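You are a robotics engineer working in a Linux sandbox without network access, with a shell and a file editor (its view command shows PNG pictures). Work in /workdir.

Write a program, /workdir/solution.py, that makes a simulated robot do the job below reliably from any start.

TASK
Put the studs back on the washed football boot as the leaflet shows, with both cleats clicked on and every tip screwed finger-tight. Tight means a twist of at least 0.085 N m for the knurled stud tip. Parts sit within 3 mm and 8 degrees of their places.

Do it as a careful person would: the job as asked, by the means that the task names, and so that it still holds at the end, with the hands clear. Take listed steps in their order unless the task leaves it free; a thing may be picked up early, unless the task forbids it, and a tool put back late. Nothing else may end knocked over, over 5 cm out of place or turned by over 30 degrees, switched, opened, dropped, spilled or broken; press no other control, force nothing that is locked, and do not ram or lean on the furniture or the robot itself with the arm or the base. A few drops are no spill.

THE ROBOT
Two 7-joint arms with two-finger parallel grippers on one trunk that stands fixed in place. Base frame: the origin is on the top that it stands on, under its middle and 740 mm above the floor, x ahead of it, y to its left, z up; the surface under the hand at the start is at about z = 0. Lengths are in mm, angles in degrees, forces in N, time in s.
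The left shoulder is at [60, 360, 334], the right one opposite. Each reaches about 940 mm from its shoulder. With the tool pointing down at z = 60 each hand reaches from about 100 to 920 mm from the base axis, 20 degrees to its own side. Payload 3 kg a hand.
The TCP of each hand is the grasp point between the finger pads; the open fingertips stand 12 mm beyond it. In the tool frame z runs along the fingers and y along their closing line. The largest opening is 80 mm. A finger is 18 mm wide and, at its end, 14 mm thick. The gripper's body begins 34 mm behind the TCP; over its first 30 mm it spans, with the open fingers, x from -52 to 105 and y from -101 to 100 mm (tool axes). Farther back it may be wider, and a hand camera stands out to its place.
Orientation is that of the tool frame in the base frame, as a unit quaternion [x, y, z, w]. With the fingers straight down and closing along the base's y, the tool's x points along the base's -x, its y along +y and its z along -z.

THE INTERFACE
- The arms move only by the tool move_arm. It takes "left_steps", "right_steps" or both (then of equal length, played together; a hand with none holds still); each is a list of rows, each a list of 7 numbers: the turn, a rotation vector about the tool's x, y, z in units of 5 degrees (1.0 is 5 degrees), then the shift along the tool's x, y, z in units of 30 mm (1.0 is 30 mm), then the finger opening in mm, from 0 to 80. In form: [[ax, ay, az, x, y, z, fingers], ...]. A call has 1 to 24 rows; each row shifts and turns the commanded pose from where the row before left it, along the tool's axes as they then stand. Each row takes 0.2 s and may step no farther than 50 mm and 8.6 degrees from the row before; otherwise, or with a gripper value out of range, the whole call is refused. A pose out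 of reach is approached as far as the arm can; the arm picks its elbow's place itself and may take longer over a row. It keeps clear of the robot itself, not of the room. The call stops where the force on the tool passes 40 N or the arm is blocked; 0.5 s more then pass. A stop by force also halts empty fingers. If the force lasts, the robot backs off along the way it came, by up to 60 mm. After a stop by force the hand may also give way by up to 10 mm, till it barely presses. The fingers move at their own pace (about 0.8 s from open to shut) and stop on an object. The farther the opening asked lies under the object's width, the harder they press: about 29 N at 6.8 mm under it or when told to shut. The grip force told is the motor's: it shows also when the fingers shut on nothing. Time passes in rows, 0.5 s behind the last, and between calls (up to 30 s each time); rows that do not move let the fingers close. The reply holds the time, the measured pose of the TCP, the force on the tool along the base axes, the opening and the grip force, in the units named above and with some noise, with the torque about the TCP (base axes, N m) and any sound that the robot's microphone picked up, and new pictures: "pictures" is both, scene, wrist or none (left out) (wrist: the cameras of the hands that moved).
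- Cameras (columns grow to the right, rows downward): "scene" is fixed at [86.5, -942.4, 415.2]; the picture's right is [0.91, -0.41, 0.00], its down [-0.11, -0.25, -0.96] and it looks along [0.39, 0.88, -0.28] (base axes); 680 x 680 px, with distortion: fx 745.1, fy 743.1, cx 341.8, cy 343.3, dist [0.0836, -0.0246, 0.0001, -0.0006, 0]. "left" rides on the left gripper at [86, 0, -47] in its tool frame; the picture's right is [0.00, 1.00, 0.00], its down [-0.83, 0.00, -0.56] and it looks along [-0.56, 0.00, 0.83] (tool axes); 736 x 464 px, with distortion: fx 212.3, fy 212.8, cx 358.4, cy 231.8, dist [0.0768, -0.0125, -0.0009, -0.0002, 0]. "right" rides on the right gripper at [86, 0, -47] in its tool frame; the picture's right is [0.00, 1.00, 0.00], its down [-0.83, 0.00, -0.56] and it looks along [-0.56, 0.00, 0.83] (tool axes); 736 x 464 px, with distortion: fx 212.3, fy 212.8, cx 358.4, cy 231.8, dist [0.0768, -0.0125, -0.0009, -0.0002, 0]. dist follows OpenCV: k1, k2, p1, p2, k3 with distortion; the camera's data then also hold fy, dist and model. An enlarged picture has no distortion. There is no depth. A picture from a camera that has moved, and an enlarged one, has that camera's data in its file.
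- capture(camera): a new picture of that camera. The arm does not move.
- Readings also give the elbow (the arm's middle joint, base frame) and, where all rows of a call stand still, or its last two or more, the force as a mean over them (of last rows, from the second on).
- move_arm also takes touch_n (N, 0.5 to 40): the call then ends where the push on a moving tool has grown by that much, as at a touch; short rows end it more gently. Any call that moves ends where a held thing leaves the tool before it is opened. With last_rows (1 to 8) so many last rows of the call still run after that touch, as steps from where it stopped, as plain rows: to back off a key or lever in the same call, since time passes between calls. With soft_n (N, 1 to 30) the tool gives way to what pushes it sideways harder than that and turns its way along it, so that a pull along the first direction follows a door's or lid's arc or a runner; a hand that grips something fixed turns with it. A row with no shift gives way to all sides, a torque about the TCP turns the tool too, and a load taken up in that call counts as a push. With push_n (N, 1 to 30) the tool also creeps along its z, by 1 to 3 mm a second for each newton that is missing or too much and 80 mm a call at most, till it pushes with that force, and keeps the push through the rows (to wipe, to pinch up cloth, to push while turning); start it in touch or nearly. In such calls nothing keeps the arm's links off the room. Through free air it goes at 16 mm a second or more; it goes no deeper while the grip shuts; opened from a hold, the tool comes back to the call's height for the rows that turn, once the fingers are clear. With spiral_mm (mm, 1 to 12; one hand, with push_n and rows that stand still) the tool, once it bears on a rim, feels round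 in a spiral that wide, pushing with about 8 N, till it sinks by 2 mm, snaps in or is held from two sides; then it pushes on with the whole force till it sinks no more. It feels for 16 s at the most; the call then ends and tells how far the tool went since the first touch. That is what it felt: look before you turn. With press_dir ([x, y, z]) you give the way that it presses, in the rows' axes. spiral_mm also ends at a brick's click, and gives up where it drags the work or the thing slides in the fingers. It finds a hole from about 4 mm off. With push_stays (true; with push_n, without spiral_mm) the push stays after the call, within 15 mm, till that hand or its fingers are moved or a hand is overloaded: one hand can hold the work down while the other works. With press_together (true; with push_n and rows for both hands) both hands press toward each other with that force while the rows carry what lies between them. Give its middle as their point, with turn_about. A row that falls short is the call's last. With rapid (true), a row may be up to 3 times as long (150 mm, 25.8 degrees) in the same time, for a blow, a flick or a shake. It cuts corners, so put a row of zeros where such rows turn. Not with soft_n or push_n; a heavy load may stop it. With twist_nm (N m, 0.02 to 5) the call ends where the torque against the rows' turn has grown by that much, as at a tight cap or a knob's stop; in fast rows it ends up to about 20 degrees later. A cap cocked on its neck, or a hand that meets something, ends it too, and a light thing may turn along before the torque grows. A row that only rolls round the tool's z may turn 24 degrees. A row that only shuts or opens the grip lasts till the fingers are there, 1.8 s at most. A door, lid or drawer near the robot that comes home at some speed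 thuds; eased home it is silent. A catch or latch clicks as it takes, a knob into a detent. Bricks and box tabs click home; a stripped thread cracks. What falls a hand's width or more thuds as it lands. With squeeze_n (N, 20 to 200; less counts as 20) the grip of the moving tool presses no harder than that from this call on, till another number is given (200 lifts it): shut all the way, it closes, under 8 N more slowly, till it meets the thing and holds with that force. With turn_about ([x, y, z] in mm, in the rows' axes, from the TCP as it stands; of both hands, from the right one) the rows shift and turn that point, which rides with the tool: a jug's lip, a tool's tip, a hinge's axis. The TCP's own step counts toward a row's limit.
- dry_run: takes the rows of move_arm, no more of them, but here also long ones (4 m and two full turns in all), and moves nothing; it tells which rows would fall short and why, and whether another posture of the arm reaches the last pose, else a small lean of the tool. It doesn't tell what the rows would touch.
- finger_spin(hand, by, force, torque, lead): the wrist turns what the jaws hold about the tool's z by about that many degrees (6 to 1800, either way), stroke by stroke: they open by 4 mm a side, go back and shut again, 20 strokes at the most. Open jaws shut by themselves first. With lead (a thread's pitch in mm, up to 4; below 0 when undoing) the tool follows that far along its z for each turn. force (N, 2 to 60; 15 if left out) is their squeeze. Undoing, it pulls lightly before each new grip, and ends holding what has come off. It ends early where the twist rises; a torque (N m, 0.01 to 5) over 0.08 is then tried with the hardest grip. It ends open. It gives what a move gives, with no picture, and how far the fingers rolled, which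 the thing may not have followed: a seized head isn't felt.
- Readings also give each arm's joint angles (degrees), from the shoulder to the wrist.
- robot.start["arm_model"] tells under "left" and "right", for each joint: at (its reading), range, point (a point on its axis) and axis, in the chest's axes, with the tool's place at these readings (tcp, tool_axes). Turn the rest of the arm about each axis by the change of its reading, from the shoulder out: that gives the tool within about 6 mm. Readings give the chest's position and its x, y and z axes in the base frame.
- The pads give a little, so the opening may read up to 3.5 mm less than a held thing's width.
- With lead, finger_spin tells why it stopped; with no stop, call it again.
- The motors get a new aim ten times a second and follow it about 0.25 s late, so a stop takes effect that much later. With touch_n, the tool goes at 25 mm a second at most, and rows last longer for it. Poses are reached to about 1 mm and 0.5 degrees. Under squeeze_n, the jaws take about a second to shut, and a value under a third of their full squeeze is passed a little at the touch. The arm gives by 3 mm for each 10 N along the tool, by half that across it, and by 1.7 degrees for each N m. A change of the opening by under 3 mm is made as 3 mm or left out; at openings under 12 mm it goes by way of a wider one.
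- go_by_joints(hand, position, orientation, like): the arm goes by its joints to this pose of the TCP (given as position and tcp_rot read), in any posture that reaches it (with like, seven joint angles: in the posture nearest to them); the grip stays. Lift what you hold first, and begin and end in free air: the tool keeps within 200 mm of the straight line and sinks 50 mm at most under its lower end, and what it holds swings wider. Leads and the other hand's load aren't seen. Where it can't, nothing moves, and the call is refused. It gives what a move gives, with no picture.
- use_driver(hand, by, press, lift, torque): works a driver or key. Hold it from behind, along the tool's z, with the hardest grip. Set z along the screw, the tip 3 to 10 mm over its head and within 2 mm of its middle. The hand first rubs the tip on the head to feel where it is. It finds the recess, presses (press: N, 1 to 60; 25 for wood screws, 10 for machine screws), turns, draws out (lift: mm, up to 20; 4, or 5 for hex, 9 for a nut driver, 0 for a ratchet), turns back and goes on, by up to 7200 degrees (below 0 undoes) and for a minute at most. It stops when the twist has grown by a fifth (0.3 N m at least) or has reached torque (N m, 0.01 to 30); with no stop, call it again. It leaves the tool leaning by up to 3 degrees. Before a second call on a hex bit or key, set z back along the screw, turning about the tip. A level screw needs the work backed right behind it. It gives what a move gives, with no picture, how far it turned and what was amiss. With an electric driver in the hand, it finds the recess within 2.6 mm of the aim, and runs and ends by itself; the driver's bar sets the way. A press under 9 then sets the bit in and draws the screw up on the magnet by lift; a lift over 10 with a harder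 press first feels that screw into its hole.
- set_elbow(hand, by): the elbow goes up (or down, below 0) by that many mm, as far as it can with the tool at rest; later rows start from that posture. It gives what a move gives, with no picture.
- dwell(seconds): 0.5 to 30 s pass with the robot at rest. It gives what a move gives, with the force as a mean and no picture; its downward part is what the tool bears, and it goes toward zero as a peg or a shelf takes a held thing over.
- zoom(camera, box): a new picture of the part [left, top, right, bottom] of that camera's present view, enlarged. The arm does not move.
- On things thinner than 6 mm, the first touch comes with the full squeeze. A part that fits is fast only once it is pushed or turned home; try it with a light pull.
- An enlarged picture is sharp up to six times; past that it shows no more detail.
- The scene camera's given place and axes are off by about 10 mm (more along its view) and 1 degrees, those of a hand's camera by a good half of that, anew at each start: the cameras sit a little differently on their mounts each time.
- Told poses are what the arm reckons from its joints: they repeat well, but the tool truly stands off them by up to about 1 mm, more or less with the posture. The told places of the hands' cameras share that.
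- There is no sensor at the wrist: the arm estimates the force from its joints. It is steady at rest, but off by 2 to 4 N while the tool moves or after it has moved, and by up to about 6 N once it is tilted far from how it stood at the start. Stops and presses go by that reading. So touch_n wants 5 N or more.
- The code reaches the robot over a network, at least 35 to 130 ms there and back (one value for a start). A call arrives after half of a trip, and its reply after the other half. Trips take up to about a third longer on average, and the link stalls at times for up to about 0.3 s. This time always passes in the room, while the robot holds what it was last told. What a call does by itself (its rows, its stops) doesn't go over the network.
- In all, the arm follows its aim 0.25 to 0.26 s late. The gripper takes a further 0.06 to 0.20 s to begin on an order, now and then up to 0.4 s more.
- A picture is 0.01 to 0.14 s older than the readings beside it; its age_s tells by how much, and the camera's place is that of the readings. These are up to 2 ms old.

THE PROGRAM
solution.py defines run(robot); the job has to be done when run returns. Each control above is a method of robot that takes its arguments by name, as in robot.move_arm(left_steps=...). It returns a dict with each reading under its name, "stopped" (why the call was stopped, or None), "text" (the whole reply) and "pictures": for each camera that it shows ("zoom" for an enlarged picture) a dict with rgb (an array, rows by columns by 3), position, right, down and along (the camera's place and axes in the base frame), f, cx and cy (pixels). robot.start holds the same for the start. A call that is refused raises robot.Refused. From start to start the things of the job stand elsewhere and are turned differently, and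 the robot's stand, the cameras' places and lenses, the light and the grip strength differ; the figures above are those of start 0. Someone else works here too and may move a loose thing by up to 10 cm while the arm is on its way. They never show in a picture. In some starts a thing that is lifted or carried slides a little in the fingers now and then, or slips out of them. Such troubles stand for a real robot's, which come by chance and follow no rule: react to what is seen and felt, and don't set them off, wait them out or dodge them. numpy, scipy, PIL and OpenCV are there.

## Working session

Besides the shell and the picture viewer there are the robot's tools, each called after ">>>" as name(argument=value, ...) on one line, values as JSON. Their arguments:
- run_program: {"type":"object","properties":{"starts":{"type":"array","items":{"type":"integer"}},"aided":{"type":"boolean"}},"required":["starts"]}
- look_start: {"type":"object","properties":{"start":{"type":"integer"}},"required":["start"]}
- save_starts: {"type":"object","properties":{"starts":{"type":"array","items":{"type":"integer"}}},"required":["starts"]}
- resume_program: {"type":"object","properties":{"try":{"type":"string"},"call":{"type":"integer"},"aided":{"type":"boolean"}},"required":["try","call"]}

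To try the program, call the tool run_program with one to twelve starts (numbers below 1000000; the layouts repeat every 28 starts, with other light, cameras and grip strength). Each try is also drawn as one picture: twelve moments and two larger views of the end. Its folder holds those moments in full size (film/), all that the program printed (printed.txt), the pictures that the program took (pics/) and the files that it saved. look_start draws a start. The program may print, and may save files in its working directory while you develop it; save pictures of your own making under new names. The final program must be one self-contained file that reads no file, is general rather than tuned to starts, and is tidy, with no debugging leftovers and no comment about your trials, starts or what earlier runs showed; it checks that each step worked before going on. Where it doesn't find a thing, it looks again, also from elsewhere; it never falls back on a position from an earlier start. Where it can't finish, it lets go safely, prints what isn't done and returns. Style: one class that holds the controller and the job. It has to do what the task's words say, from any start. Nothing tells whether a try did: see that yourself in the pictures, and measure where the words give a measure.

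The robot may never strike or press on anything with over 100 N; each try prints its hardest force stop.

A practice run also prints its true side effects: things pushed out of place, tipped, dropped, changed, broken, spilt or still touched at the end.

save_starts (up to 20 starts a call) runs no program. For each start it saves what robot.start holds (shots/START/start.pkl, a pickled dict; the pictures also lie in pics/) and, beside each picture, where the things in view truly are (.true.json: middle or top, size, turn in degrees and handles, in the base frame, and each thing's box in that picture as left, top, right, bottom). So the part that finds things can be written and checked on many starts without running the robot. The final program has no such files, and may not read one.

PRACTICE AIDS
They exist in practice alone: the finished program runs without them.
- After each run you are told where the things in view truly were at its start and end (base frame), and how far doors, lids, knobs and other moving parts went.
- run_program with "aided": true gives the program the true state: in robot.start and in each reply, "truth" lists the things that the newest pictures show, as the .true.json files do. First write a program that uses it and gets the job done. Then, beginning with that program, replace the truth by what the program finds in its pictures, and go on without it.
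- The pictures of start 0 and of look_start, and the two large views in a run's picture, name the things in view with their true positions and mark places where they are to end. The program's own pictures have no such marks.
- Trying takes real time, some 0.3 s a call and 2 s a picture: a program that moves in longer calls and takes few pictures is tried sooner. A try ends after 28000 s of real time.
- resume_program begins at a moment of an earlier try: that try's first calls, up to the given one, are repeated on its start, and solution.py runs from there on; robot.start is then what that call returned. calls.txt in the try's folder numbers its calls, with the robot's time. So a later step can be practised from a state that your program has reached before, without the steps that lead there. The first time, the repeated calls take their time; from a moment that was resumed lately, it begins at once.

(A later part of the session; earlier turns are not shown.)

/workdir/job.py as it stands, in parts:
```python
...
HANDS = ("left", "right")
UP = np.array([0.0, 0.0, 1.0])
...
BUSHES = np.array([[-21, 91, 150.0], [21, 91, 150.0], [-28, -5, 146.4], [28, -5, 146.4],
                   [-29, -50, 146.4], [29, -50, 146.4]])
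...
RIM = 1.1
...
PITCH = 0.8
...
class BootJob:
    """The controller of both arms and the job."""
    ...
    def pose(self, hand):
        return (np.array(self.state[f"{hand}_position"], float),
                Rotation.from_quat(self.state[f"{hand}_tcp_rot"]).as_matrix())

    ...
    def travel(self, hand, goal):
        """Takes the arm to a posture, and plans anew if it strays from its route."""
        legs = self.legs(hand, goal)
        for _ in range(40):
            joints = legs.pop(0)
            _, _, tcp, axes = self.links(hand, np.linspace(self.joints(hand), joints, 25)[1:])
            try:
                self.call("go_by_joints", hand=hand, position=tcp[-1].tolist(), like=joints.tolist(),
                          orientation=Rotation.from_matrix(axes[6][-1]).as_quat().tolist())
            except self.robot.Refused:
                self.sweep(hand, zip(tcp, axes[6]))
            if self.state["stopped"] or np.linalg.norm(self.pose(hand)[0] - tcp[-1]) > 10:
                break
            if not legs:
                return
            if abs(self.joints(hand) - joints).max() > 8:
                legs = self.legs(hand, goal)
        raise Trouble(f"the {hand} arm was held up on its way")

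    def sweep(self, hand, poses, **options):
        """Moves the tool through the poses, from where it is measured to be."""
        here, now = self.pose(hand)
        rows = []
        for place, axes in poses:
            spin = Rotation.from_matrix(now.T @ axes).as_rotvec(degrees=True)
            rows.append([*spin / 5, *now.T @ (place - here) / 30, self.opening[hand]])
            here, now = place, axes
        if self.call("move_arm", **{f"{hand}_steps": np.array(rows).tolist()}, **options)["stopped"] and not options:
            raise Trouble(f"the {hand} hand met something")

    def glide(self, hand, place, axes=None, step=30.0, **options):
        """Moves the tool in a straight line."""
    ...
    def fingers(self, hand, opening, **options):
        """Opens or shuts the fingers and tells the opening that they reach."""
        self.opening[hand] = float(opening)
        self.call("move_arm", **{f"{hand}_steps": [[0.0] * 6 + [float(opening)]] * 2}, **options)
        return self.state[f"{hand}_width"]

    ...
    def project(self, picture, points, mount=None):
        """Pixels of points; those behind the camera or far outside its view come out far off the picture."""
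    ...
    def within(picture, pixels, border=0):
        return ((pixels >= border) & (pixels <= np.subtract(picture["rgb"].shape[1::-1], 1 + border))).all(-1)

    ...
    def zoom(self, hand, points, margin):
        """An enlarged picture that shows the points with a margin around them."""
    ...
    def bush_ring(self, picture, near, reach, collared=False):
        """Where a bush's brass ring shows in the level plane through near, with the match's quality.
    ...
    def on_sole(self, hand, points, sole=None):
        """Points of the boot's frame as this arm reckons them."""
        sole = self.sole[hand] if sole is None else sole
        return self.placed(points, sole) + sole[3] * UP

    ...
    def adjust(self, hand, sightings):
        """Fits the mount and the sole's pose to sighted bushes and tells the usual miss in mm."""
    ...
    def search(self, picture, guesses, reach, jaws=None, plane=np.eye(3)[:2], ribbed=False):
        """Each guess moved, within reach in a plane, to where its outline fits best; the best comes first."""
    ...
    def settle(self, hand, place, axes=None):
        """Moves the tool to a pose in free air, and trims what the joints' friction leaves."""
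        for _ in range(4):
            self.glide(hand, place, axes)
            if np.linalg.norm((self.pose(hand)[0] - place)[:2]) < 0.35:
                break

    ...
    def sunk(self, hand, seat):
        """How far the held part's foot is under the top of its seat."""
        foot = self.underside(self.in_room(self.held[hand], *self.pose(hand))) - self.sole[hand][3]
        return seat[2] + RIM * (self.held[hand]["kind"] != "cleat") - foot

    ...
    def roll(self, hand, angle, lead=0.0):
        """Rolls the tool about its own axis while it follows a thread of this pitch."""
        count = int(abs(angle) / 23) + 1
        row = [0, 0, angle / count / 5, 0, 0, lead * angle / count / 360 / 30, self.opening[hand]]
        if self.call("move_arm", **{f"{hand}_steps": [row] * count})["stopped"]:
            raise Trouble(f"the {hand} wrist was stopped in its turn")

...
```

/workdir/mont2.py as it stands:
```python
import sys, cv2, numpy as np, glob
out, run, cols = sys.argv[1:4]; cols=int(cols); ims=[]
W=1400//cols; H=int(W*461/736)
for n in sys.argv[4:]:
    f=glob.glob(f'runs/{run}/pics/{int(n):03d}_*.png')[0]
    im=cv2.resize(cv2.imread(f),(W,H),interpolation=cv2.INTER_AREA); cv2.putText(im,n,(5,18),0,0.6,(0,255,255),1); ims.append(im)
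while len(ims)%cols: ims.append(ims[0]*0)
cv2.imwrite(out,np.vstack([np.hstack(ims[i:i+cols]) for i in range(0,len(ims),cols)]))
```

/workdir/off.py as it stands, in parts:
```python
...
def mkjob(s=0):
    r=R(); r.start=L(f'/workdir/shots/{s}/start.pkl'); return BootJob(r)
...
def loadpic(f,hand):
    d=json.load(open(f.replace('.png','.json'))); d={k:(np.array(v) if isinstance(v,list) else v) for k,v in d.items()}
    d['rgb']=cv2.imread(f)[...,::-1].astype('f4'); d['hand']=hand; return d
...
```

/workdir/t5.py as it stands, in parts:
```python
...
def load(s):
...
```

```bash
cd /workdir && sed -n '478,552p' runs/056_start234/calls.txt | sed 's/ s / /; s/move_arm/m/; s/go_by_joints/J/' | tr '\n' '|'; ls runs/056_start234/pics | grep png | awk -F_ '$1>=470 && $1<=560' | tr '\n' ' '
```

```text
478 864.1 m|479 864.9 m|480 865.6 m|481 866.4 m|482 867.7 m|483 868.5 m|484 869.4 m|485 871.0 m|486 873.4 J|487 874.5 m|488 874.6 zoom|489 875.4 m|490 876.3 m|491 879.7 m|492 880.6 m|493 883.4 J|494 885.9 J|495 888.4 J|496 889.4 dwell|497 889.5 zoom|498 889.5 zoom|499 889.6 zoom|500 889.6 zoom|501 896.4 J|502 899.4 J|503 901.8 J|504 902.8 dwell|505 902.9 zoom|506 916.3 m|507 918.0 J|508 920.5 J|509 922.8 J|510 924.7 J|511 925.5 m|512 925.5 zoom|513 929.5 m|514 930.2 m|515 931.0 m|516 931.7 m|517 932.4 m|518 933.4 m|519 934.9 m|520 935.7 m|521 936.6 m|522 936.7 zoom|523 939.6 J|524 941.4 m|525 943.7 m|526 946.3 m|527 947.4 m|528 948.2 m|529 949.3 m|530 956.9 m|531 959.8 J|532 961.9 J|533 964.1 J|534 966.3 J|535 968.2 J|536 968.9 m|537 969.0 zoom|538 972.6 m|539 973.4 m|540 974.1 m|541 975.0 m|542 975.8 m|543 976.5 m|544 978.1 m|545 978.8 m|546 979.8 m|547 982.8 J|548 985.0 J|549 986.5 J|550 988.0 J|551 989.2 m|552 989.2 zoom|488_zoom.png 504_zoom.png 505_zoom.png 506_zoom.png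 538_zoom.png 547_zoom.png 548_zoom.png 549_zoom.png 550_zoom.png 556_zoom.png 
```

```bash
cd /workdir && cat > cmap.py <<'E'
import sys,os
run,a,b=sys.argv[1],int(sys.argv[2]),int(sys.argv[3])
L=open(f'runs/{run}/calls.txt').read().splitlines()
P=sorted(int(f.split('_')[0]) for f in os.listdir(f'runs/{run}/pics') if f.endswith('png') and not f.startswith('000'))
n=0;out=[];cur=0
for l in L:
    l=l.replace(' s ',' ').replace('move_arm','m').replace('go_by_joints','J')
    if 'zoom' in l or 'capture' in l:
        cur=P[n] if n<len(P) else 99999; n+=1; l+=f' PIC{cur}'
    if a<=cur<=b: out.append(l)
print(n,len(P)); print('|'.join(out))
E
python3 cmap.py 056_start234 488 550; python3 mont2.py /tmp/a.png 056_start234 3 488 504 505 506 538 547 548 549 550
```

```text
1074 1074
439 811.9 zoom PIC488|440 815.8 m|441 816.5 m|442 817.5 m|443 818.4 m|444 819.1 m|445 819.9 m|446 821.2 m|447 822.0 m|448 822.9 m|449 825.0 J|450 826.8 J|451 829.1 J|452 831.5 J|453 832.9 J|454 834.1 m|455 834.1 zoom PIC504|456 834.5 zoom PIC505|457 834.5 zoom PIC506|458 835.5 m|459 836.6 m|460 837.8 m|461 838.7 m|462 839.6 m|463 841.7 m|464 843.5 m|465 845.1 m|466 845.9 m|467 848.4 m|468 850.0 m|469 852.5 m|470 853.3 m|471 854.1 m|472 855.1 m|473 855.8 m|474 857.0 m|475 859.5 m|476 860.6 m|477 863.4 m|478 864.1 m|479 864.9 m|480 865.6 m|481 866.4 m|482 867.7 m|483 868.5 m|484 869.4 m|485 871.0 m|486 873.4 J|487 874.5 m|488 874.6 zoom PIC538|489 875.4 m|490 876.3 m|491 879.7 m|492 880.6 m|493 883.4 J|494 885.9 J|495 888.4 J|496 889.4 dwell|497 889.5 zoom PIC547|498 889.5 zoom PIC548|499 889.6 zoom PIC549|500 889.6 zoom PIC550|501 896.4 J|502 899.4 J|503 901.8 J|504 902.8 dwell
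```

View /tmp/a.png

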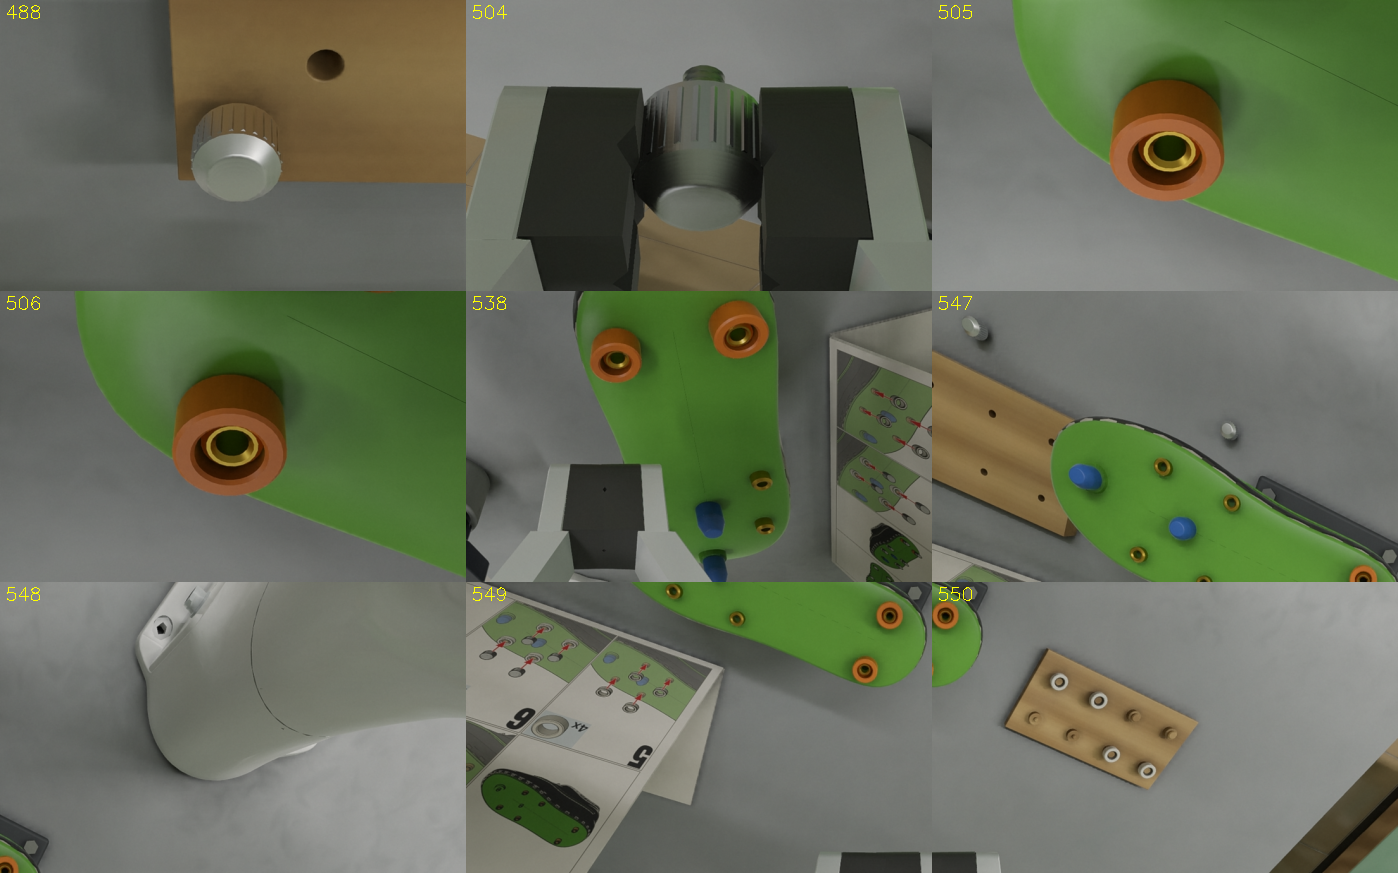

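```bash
cd /workdir && python3 - <<'E'
import glob,re,numpy as np
rows=[]
for f in sorted(glob.glob('runs/0[45]*/log.txt')):
    r=f.split('/')[1]
    if r[:3] not in ('042','043','046','047','053'): continue
    L=open(f).read().splitlines()
    for i,l in enumerate(L):
        if ' offer ' in l and 'sunk' in l:
            nxt=[x for x in L[i+1:i+14] if re.search(r'screw_in|wriggle|click_on',x)]
            if nxt and 'screw_in' in nxt[0]:
                s=float(re.search(r'sunk(-?[\d.]+)',l).group(1))
                spins=[x for x in L[i+1:i+14] if 'finger_spin' in x]
                rolled=0
                for x in L[i+1:i+14]:
                    if 'screw_in' in x: break
                    if 'finger_spin' in x:
                        m=re.search(r' (-?[\d.]+) (\d+) -?[\d.]+ -?[\d.]+$',x); rolled+=float(m.group(1)) if m else 0
                rows.append((s,r,'RAISED' in nxt[0],rolled,l[:140]))
S=np.array([r[0] for r in rows]); print(len(S),np.percentile(S,[0,1,5,25,50,75,95,100]))
for r in sorted(rows)[:22]: print(r)
print([ (r[0],r[1]) for r in rows if r[2]])
print(np.histogram(S,np.arange(-1,3,.25)))
print(np.percentile([r[3] for r in rows],[0,5,25,50,75,95,99,100]))
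E
```

```text
356 [-2.5   -1.845 -0.8    0.     0.4    0.6    1.125  2.2  ]
(-2.5, '043_start93', True, 0, '1170    offer left [ 28.   -5.  146.4] -> None p[320.5  45.1 167.8] F[-0.9  1.  -0.9] w12.4 g38.1 sunk-2.5 held[-0.1  0.2 10.4] ')
(-2.1, '042_start58', False, 572.0, '463    offer right [-21.  91. 150.] -> None p[269.4  -7.7 171.9] F[-0.7  0.3  2.7] w12.5 g30.2 sunk-2.1 held[ 0.3 -0.9 10.9] ')
(-2.1, '043_start93', False, 540.0, '524    offer left [-21.  91. 150.] -> None p[270.8 140.6 171.6] F[ 0.5 -0.7  0.5] w12.4 g38.0 sunk-2.1 held[-0.1  0.1 11. ] ')
(-1.9, '046_start130', False, 529.0, '1287    offer left [ 28.   -5.  146.4] -> None p[320.1 -57.8 169. ] F[-1.4  1.3  1.7] w12.5 g28.6 sunk-1.9 held[ 0.4  0.6 11.4] ')
(-1.8, '042_start69', False, 510.0, '554    offer left [ 21.  91. 150.] -> None p[315.1  40.4 171.6] F[-0.4 -1.7  1.6] w12.5 g30.6 sunk-1.8 held[ 0.6 -0.3 10.7] ')
(-1.7, '042_start59', False, 522.0, '1093    offer left [-28.   -5.  146.4] -> None p[264.6 -52.6 167.6] F[-1.4  0.   2. ] w12.7 g35.0 sunk-1.7 held[ 1.2 -0.7 10.5] ')
(-1.5, '043_start93', False, 520.0, '1405    offer left [-29.  -50.  146.4] -> None p[262.3   1.1 167.2] F[-0.1  0.7 -0.6] w12.4 g37.7 sunk-1.5 held[ 1.1 -0.4 10.8] ')
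(-1.4, '043_start93', False, 534.0, '660    offer left [ 21.  91. 150.] -> None p[313.6 141.4 171.4] F[2.  1.5 1.5] w12.4 g37.5 sunk-1.4 held[-0.6 -0.2 11.5] ')
(-1.3, '042_start65', False, 555.0, '434    offer left [-21.  91. 150.] -> None p[269.8 143.9 170.8] F[-1.  -0.1  0.3] w12.8 g27.5 sunk-1.3 held[ 0.5  0.5 10.4] ')
(-1.2, '043_start107', False, 737.0, '1294    offer right [-28.   -5.  146.4] -> None p[ 210.4 -106.7  166.9] F[-1.6  0.2  2.6] w12.6 g40.9 sunk-1.2 held[ 0.1 -0.  10.3] ')
(-1.1, '043_start93', False, 529.0, '1029    offer left [-28.   -5.  146.4] -> None p[264.6  45.  166.6] F[ 0.9  0.5 -0.3] w12.8 g38.2 sunk-1.1 held[ 0.5 -0.3 10.6] ')
(-1.1, '053_start190', False, 735.0, '1159    offer left [ 28.   -5.  146.4] -> None p[319. -53. 167.] F[ 0.1 -0.1  2.4] w12.9 g32.9 sunk-1.1 held[-0.6 -0.  10.3] ')
(-1.0, '047_start139', False, 533.0, '1062    offer left [-28.   -5.  146.4] -> None p[262.3 -55.5 167.2] F[-0.3 -0.4  0.7] w12.6 g37.7 sunk-1.0 held[ 0.4  0.1 10.7] ')
(-1.0, '053_start180', False, 529.0, '1110    offer right [-28.   -5.  146.4] -> None p[211.9  93.  167.1] F[ 0.4 -0.1  1.4] w12.9 g29.0 sunk-1.0 held[ 0.3  0.5 10.4] ')
(-0.9, '043_start102', True, 0, '1480    offer right [-28.   -5.  146.4] -> None p[260.9 -57.1 167.5] F[ 0.3 -0.4 -2.1] w12.9 g38.2 sunk-0.9 held[ 0.   0.7 10.8] ')
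(-0.9, '047_start158', False, 526.0, '1738    offer left [ 28.   -5.  146.4] -> None p[320.  -54.8 167.2] F[ 0.6  0.4 -0.2] w12.5 g40.9 sunk-0.9 held[ 0.3  0.  10.3] ')
(-0.8, '042_start59', False, 530.0, '1528    offer left [-29.  -50.  146.4] -> None p[262.1 -97.1 167.2] F[-0.4  0.4  0.7] w12.4 g35.3 sunk-0.8 held[ 0.  -0.7 11. ] ')
(-0.8, '042_start63', True, 0, '1918    offer right [-28.   -5.  146.4] -> None p[263.7  46.2 167.4] F[-0.7  2.2  1. ] w12.7 g36.3 sunk-0.8 held[-0.2 -0.4 11.1] ')
(-0.8, '046_start113', False, 514.0, '1740    offer left [-28.   -5.  146.4] -> None p[214.   43.7 166.6] F[0.1 1.4 0.6] w12.4 g39.0 sunk-0.8 held[ 0.6 -0.2 10.6] ')
(-0.8, '046_start130', False, 542.0, '732    offer right [ 21.  91. 150.] -> None p[309.9  40.9 171. ] F[-0.4  1.   1.5] w12.4 g28.8 sunk-0.8 held[-0.1  0.3 10.9] ')
(-0.8, '047_start139', False, 521.0, '737    offer left [ 21.  91. 150.] -> None p[311.6  40.8 170.4] F[ 0.1 -1.3 -0.3] w12.6 g37.6 sunk-0.8 held[ 0.1  0.3 10.5] ')
(-0.8, '047_start141', False, 524.0, '1045    offer left [ 21.  91. 150.] -> None p[263.5 142.5 169.8] F[4.2 0.  0.4] w12.3 g37.3 sunk-0.8 held[-1.1  0.1 10.1] ')
[(-0.8, '042_start63'), (-0.9, '043_start102'), (-2.5, '043_start93'), (-0.5, '047_start165')]
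(array([11,  5, 15, 24, 81, 61, 84, 27, 24,  6,  2,  1,  3,  0,  0]), array([-1.  , -0.75, -0.5 , -0.25,  0.  ,  0.25,  0.5 ,  0.75,  1.  ,
        1.25,  1.5 ,  1.75,  2.  ,  2.25,  2.5 ,  2.75]))
[  0.   510.   512.75 521.   531.   555.5  708.7  737.  ]
```

```bash
cd /workdir && cat > exp70.py <<'E'

def run(robot):
    import pickle
    np.set_printoptions(suppress=True, precision=1, linewidth=200)
    class Fake: pass
    f = Fake(); f.start = pickle.load(open('/workdir/shots/10/start.pkl', 'rb'))
    j = BootJob(f); j.robot = robot; j.state = robot.start
    hand = min(HANDS, key=lambda h: j.pose(h)[0][2]); j.opening[hand] = 0.0
    def show(tag):
        p, a = j.pose(hand)
        r = robot.zoom(camera=hand, box=[290, 255, 430, 343])
        T = [t for t in r['truth'] if np.linalg.norm(np.array(t['centre']) - p) < 40 or t['size'][0] > 200 and t['size'][0] < 300]
        s = j.state
        print(tag, p, 'F', s[hand + '_ft_force'], 'w', s[hand + '_width'], str(s['stopped'])[:30], [l for l in s['text'].splitlines() if l.startswith('heard')],
              [(t['name'][:6], t['centre'], t.get('tilt'), t.get('turn', t.get('yaw'))) for t in T])
    show('start')
    axes = j.pose(hand)[1]
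    j.glide(hand, j.pose(hand)[0] - UP); show('down')
    for stroke in (1, 2):
        j.roll(hand, 225, PITCH); show('rolled')
        place = np.r_[j.pose(hand)[0][:2], 150 + RIM + 19.3 - PITCH * 2.5 * stroke / 4]
        j.fingers(hand, 19); show('open')
        j.roll(hand, -225); show('back')
        j.settle(hand, place, axes); show('settled')
        j.fingers(hand, 0); show('shut')
E
cat job.py exp70.py > solution.py
```

```text
(no output)
```

>>> resume_program(try="056_start234", call=465, aided=true)

```text
start 234: the program ran to its end; ended at 863 s after 24 calls; force stops 0; side effects: boot tip0 is still touched; picture: runs/057_start234/film.png
truly, at the start (base frame, mm): orange stud collar middle [295.0, 537.0, 21.0], turned -90.0 degrees; orange stud collar middle [295.0, 487.0, 21.0], turned -90.0 degrees; white stud collar middle [296.0, 437.0, 20.0], turned -90.0 degrees; white stud collar middle [296.0, 387.0, 20.0], turned -90.0 degrees; white stud collar middle [345.0, 537.0, 20.0], turned -90.0 degrees; white stud collar middle [345.0, 487.0, 20.0], turned -90.0 degrees; blue cleat middle [411.0, 335.0, 7.0], turned -131.0 degrees; blue cleat middle [251.0, 513.0, 7.0], turned -58.0 degrees; knurled stud tip middle [369.0, 76.0, 8.0], turned -46.0 degrees; knurled stud tip middle [231.0, 213.0, 8.0], turned -11.0 degrees; knurled stud tip middle [264.0, -243.0, 8.0], turned -3.0 degrees; knurled stud tip middle [239.0, -128.0, 8.0], turned -88.0 degrees; knurled stud tip middle [315.0, -4.0, 8.0], turned 90.0 degrees; knurled stud tip middle [219.0, 84.0, 8.0], turned -89.0 degrees; boot leaflet middle [528.0, -95.0, 133.0], turned -86.0 degrees; football boot middle [290.0, 150.0, 96.0], turned -90.0 degrees
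truly, at the end (base frame, mm): orange stud collar middle [307.0, 240.0, 149.0], turned 149.0 degrees; orange stud collar middle [266.0, 238.0, 149.0], turned -78.0 degrees; white stud collar middle [295.0, 437.0, 20.0], turned -90.0 degrees; white stud collar middle [295.0, 387.0, 20.0], turned -90.0 degrees; white stud collar middle [345.0, 537.0, 20.0], turned -90.0 degrees; white stud collar middle [345.0, 487.0, 20.0], turned -90.0 degrees; blue cleat middle [289.0, 121.0, 150.0], turned -69.0 degrees; blue cleat middle [288.0, 58.0, 150.0], turned 22.0 degrees; knurled stud tip middle [265.0, 239.0, 159.0], turned -159.0 degrees; knurled stud tip middle [161.0, -90.0, 8.0], turned -130.0 degrees; knurled stud tip middle [239.0, -128.0, 8.0], turned -88.0 degrees; knurled stud tip middle [315.0, -4.0, 8.0], turned 90.0 degrees; knurled stud tip middle [219.0, 84.0, 8.0], turned -89.0 degrees; football boot middle [288.0, 148.0, 96.0], turned -89.0 degrees; peg board middle [320.0, 462.0, 10.0], turned -90.0 degrees; drilled block middle [320.0, -100.0, 9.0], turned -90.0 degrees
start [265.5 238.6 172.9] F [0.3, -1.4, -1.0] w 12.8 stopped in row 5 (right hand): [] [('orange', [269.0, 239.0, 149.0], 0, -80.0), ('knurle', [264.0, 238.0, 162.0], 0, -72.0), ('footba', [289.0, 148.0, 96.0], 0, -90.0)]
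down [265.4 238.7 172.8] F [0.2, -1.3, 0.1] w 12.8 None [] [('orange', [269.0, 239.0, 149.0], 1, -80.0), ('knurle', [264.0, 238.0, 162.0], 0, -72.0), ('footba', [289.0, 148.0, 96.0], 0, -90.0)]
rolled [265.3 238.3 171.1] F [1.6, 0.3, -1.6] w 12.8 None [] [('orange', [268.0, 240.0, 149.0], 0, -81.0), ('knurle', [266.0, 238.0, 160.0], 0, 64.0), ('footba', [289.0, 148.0, 96.0], 0, -90.0)]
open [265.4 238.2 171. ] F [0.8, -0.2, -2.2] w 18.8 None [] [('orange', [268.0, 240.0, 149.0], 0, -80.0), ('knurle', [269.0, 240.0, 159.0], 0, 65.0), ('footba', [289.0, 148.0, 96.0], 0, -90.0)]
back [265.1 238.7 171.1] F [-1.2, 0.3, -1.0] w 18.8 None [] [('orange', [266.0, 240.0, 149.0], 0, -80.0), ('knurle', [267.0, 240.0, 159.0], 0, 66.0), ('footba', [288.0, 149.0, 96.0], 0, -89.0)]
settled [265.3 238.6 169.8] F [0.5, 0.9, -1.8] w 18.8 None [] [('orange', [266.0, 240.0, 149.0], 0, -80.0), ('knurle', [267.0, 240.0, 159.0], 0, 66.0), ('footba', [288.0, 149.0, 96.0], 0, -89.0)]
shut [264.9 238.7 169.7] F [0.5, 0.3, -1.7] w 12.6 None [] [('orange', [266.0, 240.0, 149.0], 0, -80.0), ('knurle', [267.0, 240.0, 159.0], 0, 66.0), ('footba', [289.0, 149.0, 96.0], 0, -89.0)]
rolled [265.7 238.7 168.7] F [0.7, -0.5, -3.3] w 12.5 None [] [('orange', [263.0, 239.0, 149.0], 2, -79.0), ('knurle', [263.0, 239.0, 159.0], 2, -159.0), ('footba', [289.0, 148.0, 97.0], 2, -88.0)]
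open [265.5 238.7 168.6] F [0.1, -0.4, -3.6] w 18.5 None [] [('orange', [266.0, 239.0, 149.0], 0, -78.0), ('knurle', [265.0, 239.0, 159.0], 0, -159.0), ('footba', [288.0, 148.0, 96.0], 0, -88.0)]
back [265.6 238.5 168.8] F [0.6, -0.7, -1.5] w 18.5 None [] [('orange', [266.0, 239.0, 149.0], 0, -78.0), ('knurle', [265.0, 239.0, 159.0], 0, -159.0), ('footba', [288.0, 148.0, 96.0], 0, -88.0)]
settled [265.7 238.8 169. ] F [-1.1, -0.6, -0.9] w 18.5 None [] [('orange', [266.0, 239.0, 149.0], 0, -78.0), ('knurle', [265.0, 239.0, 159.0], 0, -159.0), ('footba', [288.0, 148.0, 96.0], 0, -88.0)]
shut [265.7 238.8 169. ] F [-1.3, -0.5, -0.8] w 12.8 None [] [('orange', [266.0, 238.0, 149.0], 0, -78.0), ('knurle', [265.0, 239.0, 159.0], 0, -159.0), ('footba', [288.0, 148.0, 96.0], 0, -89.0)]
```

```bash
cd /workdir && cp job.py solution.py && cat off.py | head -40; cat runs/056_start234/pics/505_zoom.json; python3 cmap.py 056_start234 0 75 | tr '|' '\n' | grep PIC | tr '\n' '|'
```

```text
import pickle, cv2, numpy as np, importlib, glob, time
from job import *
np.set_printoptions(suppress=True, precision=2, linewidth=160)
L=lambda f:pickle.load(open(f,'rb'))
class R: Refused=KeyboardInterrupt
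def mkjob(s=0):
    r=R(); r.start=L(f'/workdir/shots/{s}/start.pkl'); return BootJob(r)
def draw(pic,pix,col=(0,255,255),im=None,gain=1.5):
    if im is None: im=np.clip(pic['rgb'][...,::-1]*gain,0,255).astype('uint8').copy()
    for p in pix: cv2.circle(im,tuple(np.round(p*4).astype(int)),4,col,-1,cv2.LINE_AA,2)
    return im
def crop(im,c,h=150,size=300):
    M=np.array([[size/2/h,0,size/2-c[0]*size/2/h],[0,size/2/h,size/2-c[1]*size/2/h]]); return cv2.warpAffine(im,M,(size,size))
def sheet(ims,cols,f='v/a.png'):
    ims=list(ims)
    while len(ims)%cols: ims.append(np.zeros_like(ims[0]))
    cv2.imwrite(f,np.vstack([np.hstack(ims[i:i+cols]) for i in range(0,len(ims),cols)]))
import json, os
def loadpic(f,hand):
    d=json.load(open(f.replace('.png','.json'))); d={k:(np.array(v) if isinstance(v,list) else v) for k,v in d.items()}
    d['rgb']=cv2.imread(f)[...,::-1].astype('f4'); d['hand']=hand; return d
def load22(s,run='022'):
    d=L(f'/workdir/runs/{run}_start{s}/survey.pkl'); r=R(); r.start=d['start']; j=BootJob(r)
    for k in ('boot','leaflet','sole','mount','tint','boards'): setattr(j,k,d[k])
    for p in d['tiles']+[c[1] for c in d['close']]: p['rgb']=p['rgb'].astype('f4')
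    return j,d
{"position": [339.9, 280.7, 255.5], "right": [0.5028, -0.8644, 0.0006], "down": [-0.7147, -0.4153, 0.5628], "along": [-0.4862, -0.2833, -0.8266], "f": 1278.3, "cx": 405.5, "cy": 118.8, "age_s": 0.04}5 7.8 capture PIC6|6 10.0 zoom PIC7|7 10.1 zoom PIC8|11 14.9 zoom PIC13|12 15.0 zoom PIC14|15 18.4 zoom PIC18|16 18.5 zoom PIC19|19 21.8 zoom PIC22|20 21.9 zoom PIC23|24 28.2 zoom PIC28|25 28.3 zoom PIC29|31 40.2 capture PIC37|32 40.6 zoom PIC38|33 40.7 zoom PIC39|37 46.6 zoom PIC44|38 46.7 zoom PIC45|41 50.2 zoom PIC48|42 50.3 zoom PIC49|45 53.8 zoom PIC53|46 53.9 zoom PIC54|50 60.2 zoom PIC59|51 60.3 zoom PIC60|56 72.4 zoom PIC67|57 72.5 zoom PIC68|58 72.5 zoom PIC69|59 72.6 zoom PIC70|
```

```bash
cd /workdir && cat > t100.py <<'E'
from off import *
j=mkjob(10); h='right'; D='runs/056_start234/pics/'
P=lambda n:loadpic(glob.glob(D+f'{n:03d}_*.png')[0],h)
p=P(37); p['rgb']; tint=np.median(p['rgb'][100:300,100:600].reshape(-1,3),axis=0); tint/=tint.mean(); print(tint)
def Q(n):
    p=P(n); p['rgb']/=tint; return p
j.boot=np.array([290.,150,0]); j.sole[h]=np.r_[j.boot,0]
S=[]
for v,(a,b) in enumerate([(38,39),(44,45),(48,49),(53,54),(59,60)]):
    for n,g in ((a,BUSHES[:2]),(b,BUSHES[2:])):
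        p=Q(n)
        for bush in g:
            r,q=j.bush_ring(p,j.on_sole(h,bush),14 if v<4 else 5)
            if q>.55: S.append((p,bush,j.project(p,r),v))
    print(len(S),j.adjust(h,S),j.mount[h],j.sole[h])
for n in (505,506):
    p=Q(n); print(n,j.bush_ring(p,np.array([266,239,150.]),9,True), j.bush_ring(p,np.array([266,239,150.]),9,False), j.search(p,[{'kind':'orange','at':np.array([266,239,149.1]),'axis':UP}],6))
p=Q(538)
for b in BUSHES: print(j.on_sole(h,b), j.bush_ring(p,j.on_sole(h,b),14,b[1]>50))
E
python3 t100.py
```

```text
[1.01 1.04 0.95]
6 0.015657248211803657 [ 0.   -2.03  5.92 -0.37  0.15  0.06] [292.14 146.42  -0.46   0.06]
12 0.02009128437471747 [ 1.92  2.63  6.78 -0.26  0.27 -0.45] [293.28 149.94   0.03   0.05]
18 0.026182664017293352 [ 3.11 -0.38  5.68 -0.24  0.29 -0.39] [289.86 150.2   -0.02   0.27]
24 0.027865757525254956 [ 2.84 -0.2   5.36 -0.24  0.29 -0.39] [290.04 149.97  -0.01   0.6 ]
30 0.02539426931905601 [ 2.73 -0.17  5.52 -0.21  0.27 -0.32] [290.24 149.91  -0.08   0.47]
505 (array([265.33, 236.93, 150.  ]), np.float32(0.93311274)) (array([271.79, 242.41, 150.  ]), np.float32(0.38865012)) [{'kind': 'orange', 'at': array([266. , 237.6, 149.1]), 'axis': array([0., 0., 1.]), 'fit': np.float32(0.71877706)}]
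506 (array([265.33, 236.94, 150.  ]), np.float32(0.93553686)) (array([271.8 , 242.41, 150.  ]), np.float32(0.3886374)) [{'kind': 'orange', 'at': array([266. , 237.6, 149.1]), 'axis': array([0., 0., 1.]), 'fit': np.float32(0.7153405)}]
[269.37 240.94 150.47] (array([268.41, 239.13, 150.47]), np.float32(0.9330672))
[311.37 240.88 150.47] (array([310.61, 239.14, 150.47]), np.float32(0.9135401))
[262.23 144.95 146.87] (array([248.63, 148.09, 146.87]), np.float32(0.13555628))
[318.23 144.87 146.87] (array([317.15, 142.45, 146.87]), np.float32(0.766154))
[261.16  99.95 146.87] (array([250.1 ,  86.02, 146.87]), np.float32(0.07322536))
[319.16  99.86 146.87] (array([317.79,  97.77, 146.87]), np.float32(0.7005332))
```

```bash
cd /workdir && cat > t101.py <<'E'
from off import *
j=mkjob(10); D='runs/056_start234/pics/'
tint={}
def Q(n,h):
    p=loadpic(glob.glob(D+f'{n:03d}_*.png')[0],h); p['rgb']/=tint.get(h,1); return p
j.boot=np.array([290.,150,0])
for h,c,V in (('left',6,[(7,8),(13,14),(18,19),(22,23),(28,29)]),('right',37,[(38,39),(44,45),(48,49),(53,54),(59,60)])):
    t=np.median(Q(c,h)['rgb'][100:300,100:600].reshape(-1,3),axis=0); tint[h]=t/t.mean()
    j.sole[h]=np.r_[j.boot,0]; S=[]
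    for v,(a,b) in enumerate(V):
        for n,g in ((a,BUSHES[:2]),(b,BUSHES[2:])):
            p=Q(n,h)
            for bush in g:
                r,q=j.bush_ring(p,j.on_sole(h,bush),14 if v<4 else 5)
                if q>.55: S.append((p,bush,j.project(p,r),v))
        e=j.adjust(h,S)
    print(h,e,j.mount[h],j.sole[h])
N=sorted(int(f.split('_')[0]) for f in os.listdir(D) if f.endswith('png') and not f.startswith('000'))
for n in N:
    if 100<n<700:
        d=json.load(open(glob.glob(D+f'{n:03d}_*.json')[0]))
        if 245<d['position'][2]<275 and abs(d['along'][2]+.83)<.02:
            out=[]
            for h in HANDS:
                p=Q(n,h)
                for k,b in enumerate(BUSHES):
                    if j.within(p,j.project(p,j.on_sole(h,b)),20):
                        r,q=j.bush_ring(p,j.on_sole(h,b),14,True)
                        if q>.6: out.append(f'{h[0]}{k}{(r-j.on_sole(h,b))[:2].round(1)}')
            if out: print(n,d['position'],d['age_s'],*out)
E
python3 t101.py
```

```text
left 0.020851888312328325 [-1.4   0.74 -7.11 -0.21 -0.32  0.19] [289.14 150.11  -0.04  -0.18]
right 0.02539426931905601 [ 2.73 -0.17  5.52 -0.21  0.27 -0.32] [290.24 149.91  -0.08   0.47]
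253 [310.9, 206.0, 252.4] 0.046 l2[-0.4  0. ] l3[-0.   0.2] l4[-0.5 -0.2] l5[-0.1 -0. ] r2[ 7.1 -0.8] r3[ 1.7 -0.1] r4[7.8 3.7] r5[2.1 4.4]
326 [347.4, 120.0, 253.2] 0.045 l2[-8.  12.5] l3[-0.8 11.6] l4[-8.5  6.9] l5[-1.   6.1] r2[-0.5  0.2] r3[-0.   0.2] r4[-0.4 -0. ] r5[-0. -0.]
399 [291.6, 157.9, 255.3] 0.038 l0[5.9 5.2] r0[-0.2  0.3]
468 [289.5, 157.9, 255.5] 0.02 l1[ 4.1 -1.3] r1[-3.3 -2.3]
505 [339.9, 280.7, 255.5] 0.04 l0[-8.6 -0.5] r0[-3.7 -3.8]
506 [339.9, 280.7, 255.5] 0.043 l0[-8.5 -0.5] r0[-3.7 -3.8]
538 [287.0, 319.8, 256.1] 0.037 l0[-6.  -3.3] l1[-1.  -3.7] r0[-1.  -1.8] r1[-0.8 -1.7] r3[-1.1 -2.7]
605 [290.3, 321.1, 255.7] 0.036 l0[-6.4 -3.5] r0[-1.  -2.1]
606 [290.2, 321.1, 255.7] 0.039 l0[-6.4 -3.5] r0[-1.  -2.1]
```

```bash
cd /workdir; cat exp53.py; for d in runs/051_start*; do echo $d; cut -c1-170 $d/printed.txt | head -14; done | head -120
```

```text
STEPS[:] = [('tip', s) for s in BUSHES]
class Exp(Dev):
    n = 0
    def sight_seat(self, hand, seat):
        return super().sight_seat(hand, seat) + self.off
    def seek(self, hand, wag):
        place, axes = self.pose(hand)
        ring = [(place + self.turn(2, 30 * k) @ [1.5, 0, -1], axes @ self.turn(2, wag * (-1) ** k)) for k in range(14)]
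        self.sweep(hand, ring + [(place - UP, axes)])
    def screw_in(self, hand, seat):
        plan = self.inside[hand]
        rng = np.random.default_rng(int(self.state['clock'] * 10))
        self.off = self.turn(2, rng.uniform(0, 360)) @ [1.8, 0, 0]
        method = 'ABC'[(self.n + int(abs(self.robot.start['right_position'][1]))) % 3]; self.n += 1
        out = f"{method} {hand[0]} off{self.off @ plan['axes']}"
        try:
            self.offer(hand, seat)
            level = self.pose(hand)[0][2] + self.sunk(hand, seat)
            def sunk(): return f" {level - self.pose(hand)[0][2]:.1f}"
            out += ' touch' + sunk()
            if method != 'A' and self.sunk(hand, seat) < 0:
                self.seek(hand, 4 * (method == 'C')); out += ' seek' + sunk()
                self.feel_down(hand, level - 10); out += sunk()
            self.held[hand] = None
            self.glide(hand, self.pose(hand)[0] - UP)
            strokes = int(np.ceil(900 / plan["stroke"]))
            for stroke in range(1, strokes + 1):
                self.roll(hand, 900 / strokes, PITCH)
                if stroke == 1: out += ' rolled' + sunk() + f" F{self.state[hand + '_ft_force'][2]} w{self.state[hand + '_width']}"
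                lv = self.on_sole(hand, seat)[2] + RIM + 19.3 - PITCH * 2.5 * stroke / strokes
                place = np.r_[self.pose(hand)[0][:2], lv]
                self.fingers(hand, 19)
                self.roll(hand, -900 / strokes)
                self.settle(hand, place, plan["axes"])
                if stroke < strokes and abs(self.fingers(hand, 0) - SHAPES["tip"]["width"]) > 2:
                    raise Trouble(f"FELL{stroke}")
            self.fingers(hand, 21)
            self.glide(hand, self.pose(hand)[0] + 6 * UP)
            out += f" ex{self.excess(hand, 'tip', seat):.1f}"
        except Trouble as t:
            out += f' {t}'
            if self.held[hand]: self.log('RES', out); raise
        self.log('RES', out)
    def next_step(self):
        kind, seat = self.pending()[0]
        plans = {hand: self.plan_seat(hand, kind, seat) for hand in self.sole}
        hands = sorted(filter(plans.get, plans), key=lambda hand: plans[hand]["cost"])
        hand = self.fetch(kind, hands)
        self.enter(self.plan_seat(hand, kind, seat))
        self.screw_in(hand, seat)
        self.done[tuple(seat)], self.underway = kind, None
        self.leave(hand)
    def persist(self, step, *arguments):
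        for _ in range(3):
            try:
                self.recover(); return step(*arguments)
            except (Trouble, self.robot.Refused) as t: self.log('again', t)
        raise Trouble('enough')
    def inspect(self, part):
        if part['kind'] == 'tip' and part.get('merit', 0) < 1.0: return
        if part['kind'] == 'tip': super().inspect(part)
def run(robot):
    j = Exp(robot); j.first = 1; j.keep = lambda *a, **k: None; j.nkeep = 0
    try: j.run()
    except Exception: traceback.print_exc(limit=-3)
runs/051_start12
All studs are on the boot.
runs/051_start13
All studs are on the boot.
runs/051_start15
All studs are on the boot.
runs/051_start17
All studs are on the boot.
runs/051_start19
All studs are on the boot.
runs/051_start2
All studs are on the boot.
runs/051_start21
All studs are on the boot.
runs/051_start3
All studs are on the boot.
runs/051_start4
All studs are on the boot.
runs/051_start5
All studs are on the boot.
runs/051_start7
Giving up: enough
Not fitted: tip
runs/051_start9
All studs are on the boot.
```

```bash
cd /workdir && for r in 042_start63:1918 043_start102:1480 043_start93:1170 047_start165:x 053_start190:1159; do f=runs/${r%:*}/log.txt; echo == $r; if [ ${r#*:} = x ]; then n=$(grep -n "sunk-0.5" $f | head -1 | cut -d: -f1); else n=$(grep -n "^${r#*:} .*offer" $f | cut -d: -f1); fi; sed -n "$((n-5)),$((n+4))p" $f | cut -c1-220; done
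```

```text
== 042_start63:1918
1898     descend [ 0.2  0.4 -0.3] 
1911     check_grip right -> (tip [-0.  -0.4 11.4]  0.60) k57 w12.7  
1911      bare [262.9  46.5 146.4] -> False  
1911     sight_seat right [-28.   -5.  146.4] -> [262.9  46.5 146.4] k58 w12.7  
1916       descend [-0.3 -0.1 -3.5] 
1918    offer right [-28.   -5.  146.4] -> None p[263.7  46.2 167.4] F[-0.7  2.2  1. ] w12.7 g36.3 sunk-0.8 held[-0.2 -0.4 11.1] 
1925    ! move_arm ['heard: thud'] None
1929   screw_in RAISED Trouble('the tip does not stand in its bush') p[263.7  46.3 167. ] F[-1.3  1.1  0.2] w0.0 g27.6
1929  next_step RAISED Trouble('the tip does not stand in its bush') 
1948    excess left tip [-28.   -5.  146.4] -> -4.5  
== 043_start102:1480
1462     descend [-0.1 -0.7  0.1] 
1473     check_grip right -> (tip [-0.7  0.7 10.8]  0.66) k51 w12.3  
1473      bare [261.5 -57.8 146.7] -> False  
1473     sight_seat right [-28.   -5.  146.4] -> [261.5 -57.8 146.7] k52 w12.3  
1478       descend [-0.1 -0.2 -2.8] 
1480    offer right [-28.   -5.  146.4] -> None p[260.9 -57.1 167.5] F[ 0.3 -0.4 -2.1] w12.9 g38.2 sunk-0.9 held[ 0.   0.7 10.8] 
1487    ! move_arm ['heard: thud'] None
1489   screw_in RAISED Trouble('the tip does not stand in its bush') p[261.2 -57.2 166.9] F[ 1.6  2.  -2. ] w0.0 g29.8
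1489  next_step RAISED Trouble('the tip does not stand in its bush') 
1506    excess left tip [-28.   -5.  146.4] -> -3.0  
== 043_start93:1170
1142     descend [0.3 0.4 0.4] 
1160     check_grip left -> (tip [ 0.4  0.2 10.4]  0.60) k48 w12.1  
1160      bare [320.1  45.6 145.8] -> False  
1160     sight_seat left [ 28.   -5.  146.4] -> [320.1  45.6 145.8] k49 w12.1  
1166       descend [-0.2  0.6 -3.7] 
1170    offer left [ 28.   -5.  146.4] -> None p[320.5  45.1 167.8] F[-0.9  1.  -0.9] w12.4 g38.1 sunk-2.5 held[-0.1  0.2 10.4] 
1170   screw_in RAISED Trouble('the tip does not reach its bush') p[320.5  45.1 167.8] F[-0.9  1.  -0.9] w12.4 g38.1
1170  next_step RAISED Trouble('the tip does not reach its bush') 
1171  leave RAISED Trouble('the tip slipped out of the fingers') p[319.4  45.2 217.7] F[ 1.4  0.3 -2.3] w0.0 g29.8 [ 45.9 -13.8   4.7 152.9   2.   40.5  49.2]
1183  survey [319.4  45.2 217.7] -> None {'peg board': '[398.3 268.3  68.9]', 'block': '[ 321.2 -201.    90. ]'} t[384 -19]2.0 t[212 160]2.0 
== 047_start165:x
791     descend [-0.8 -0.1 -0.2] 
803     check_grip left -> (tip [ 0.3  0.4 11.1]  0.67) k32 w12.4  
803      bare [210.3 -59.8 149.8] -> False  
803     sight_seat left [ 21.  91. 150.] -> [210.3 -59.8 149.8] k33 w12.4  
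809       descend [ 0.3 -0.3 -3.3] 
811    offer left [ 21.  91. 150.] -> None p[210.6 -60.3 170.5] F[ 0.3  0.5 -0.9] w12.7 g31.7 sunk-0.5 held[ 0.7  0.4 11. ] 
832   screw_in RAISED Trouble('the tip does not stand in its bush') p[211.3 -62.  168.7] F[-0.7  1.1 -1.3] w0.0 g22.0
832  next_step RAISED Trouble('the tip does not stand in its bush') 
852    excess right tip [ 21.  91. 150.] -> -4.0  
864    survey [214.1 -60.4 150. ] -> None {'peg board': '[189.4 168.5 107. ]', 'block': '[ 220.4 -399.7   90. ]'} t[ 299 -533]2.0 t[ 157 -492]2.0 t[ 277 -276]2.0 t[344 -93]2.0 w[186  92]1.7 w[172 140]1.7 w[206 201]1.7 w[
== 053_start190:1159
1136     descend [-0.6  0.1  0.3] 
1149     check_grip left -> (tip [-1.8 -0.  10.4]  0.65) k48 w12.9  
1149      bare [319.1 -52.6 146.5] -> False  
1149     sight_seat left [ 28.   -5.  146.4] -> [319.1 -52.6 146.5] k49 w12.9  
1154       descend [ 0.5 -0.2 -3.1] 
1159    offer left [ 28.   -5.  146.4] -> None p[319. -53. 167.] F[ 0.1 -0.1  2.4] w12.9 g32.9 sunk-1.1 held[-0.6 -0.  10.3] 
1221    ! finger_spin [] None 400.0 3 89.0 -127.7
1258    ! finger_spin [] the twist at the wrist rose to the torque asked for 335.0 4 -127.7 -59.5
1258   screw_in left [ 28.   -5.  146.4] -> None p[319.7 -55.5 163. ] F[ 0.8 -0.4  1.7] w21.8 g0.0 
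1264   excess left tip [ 28.   -5.  146.4] -> -0.3  
```

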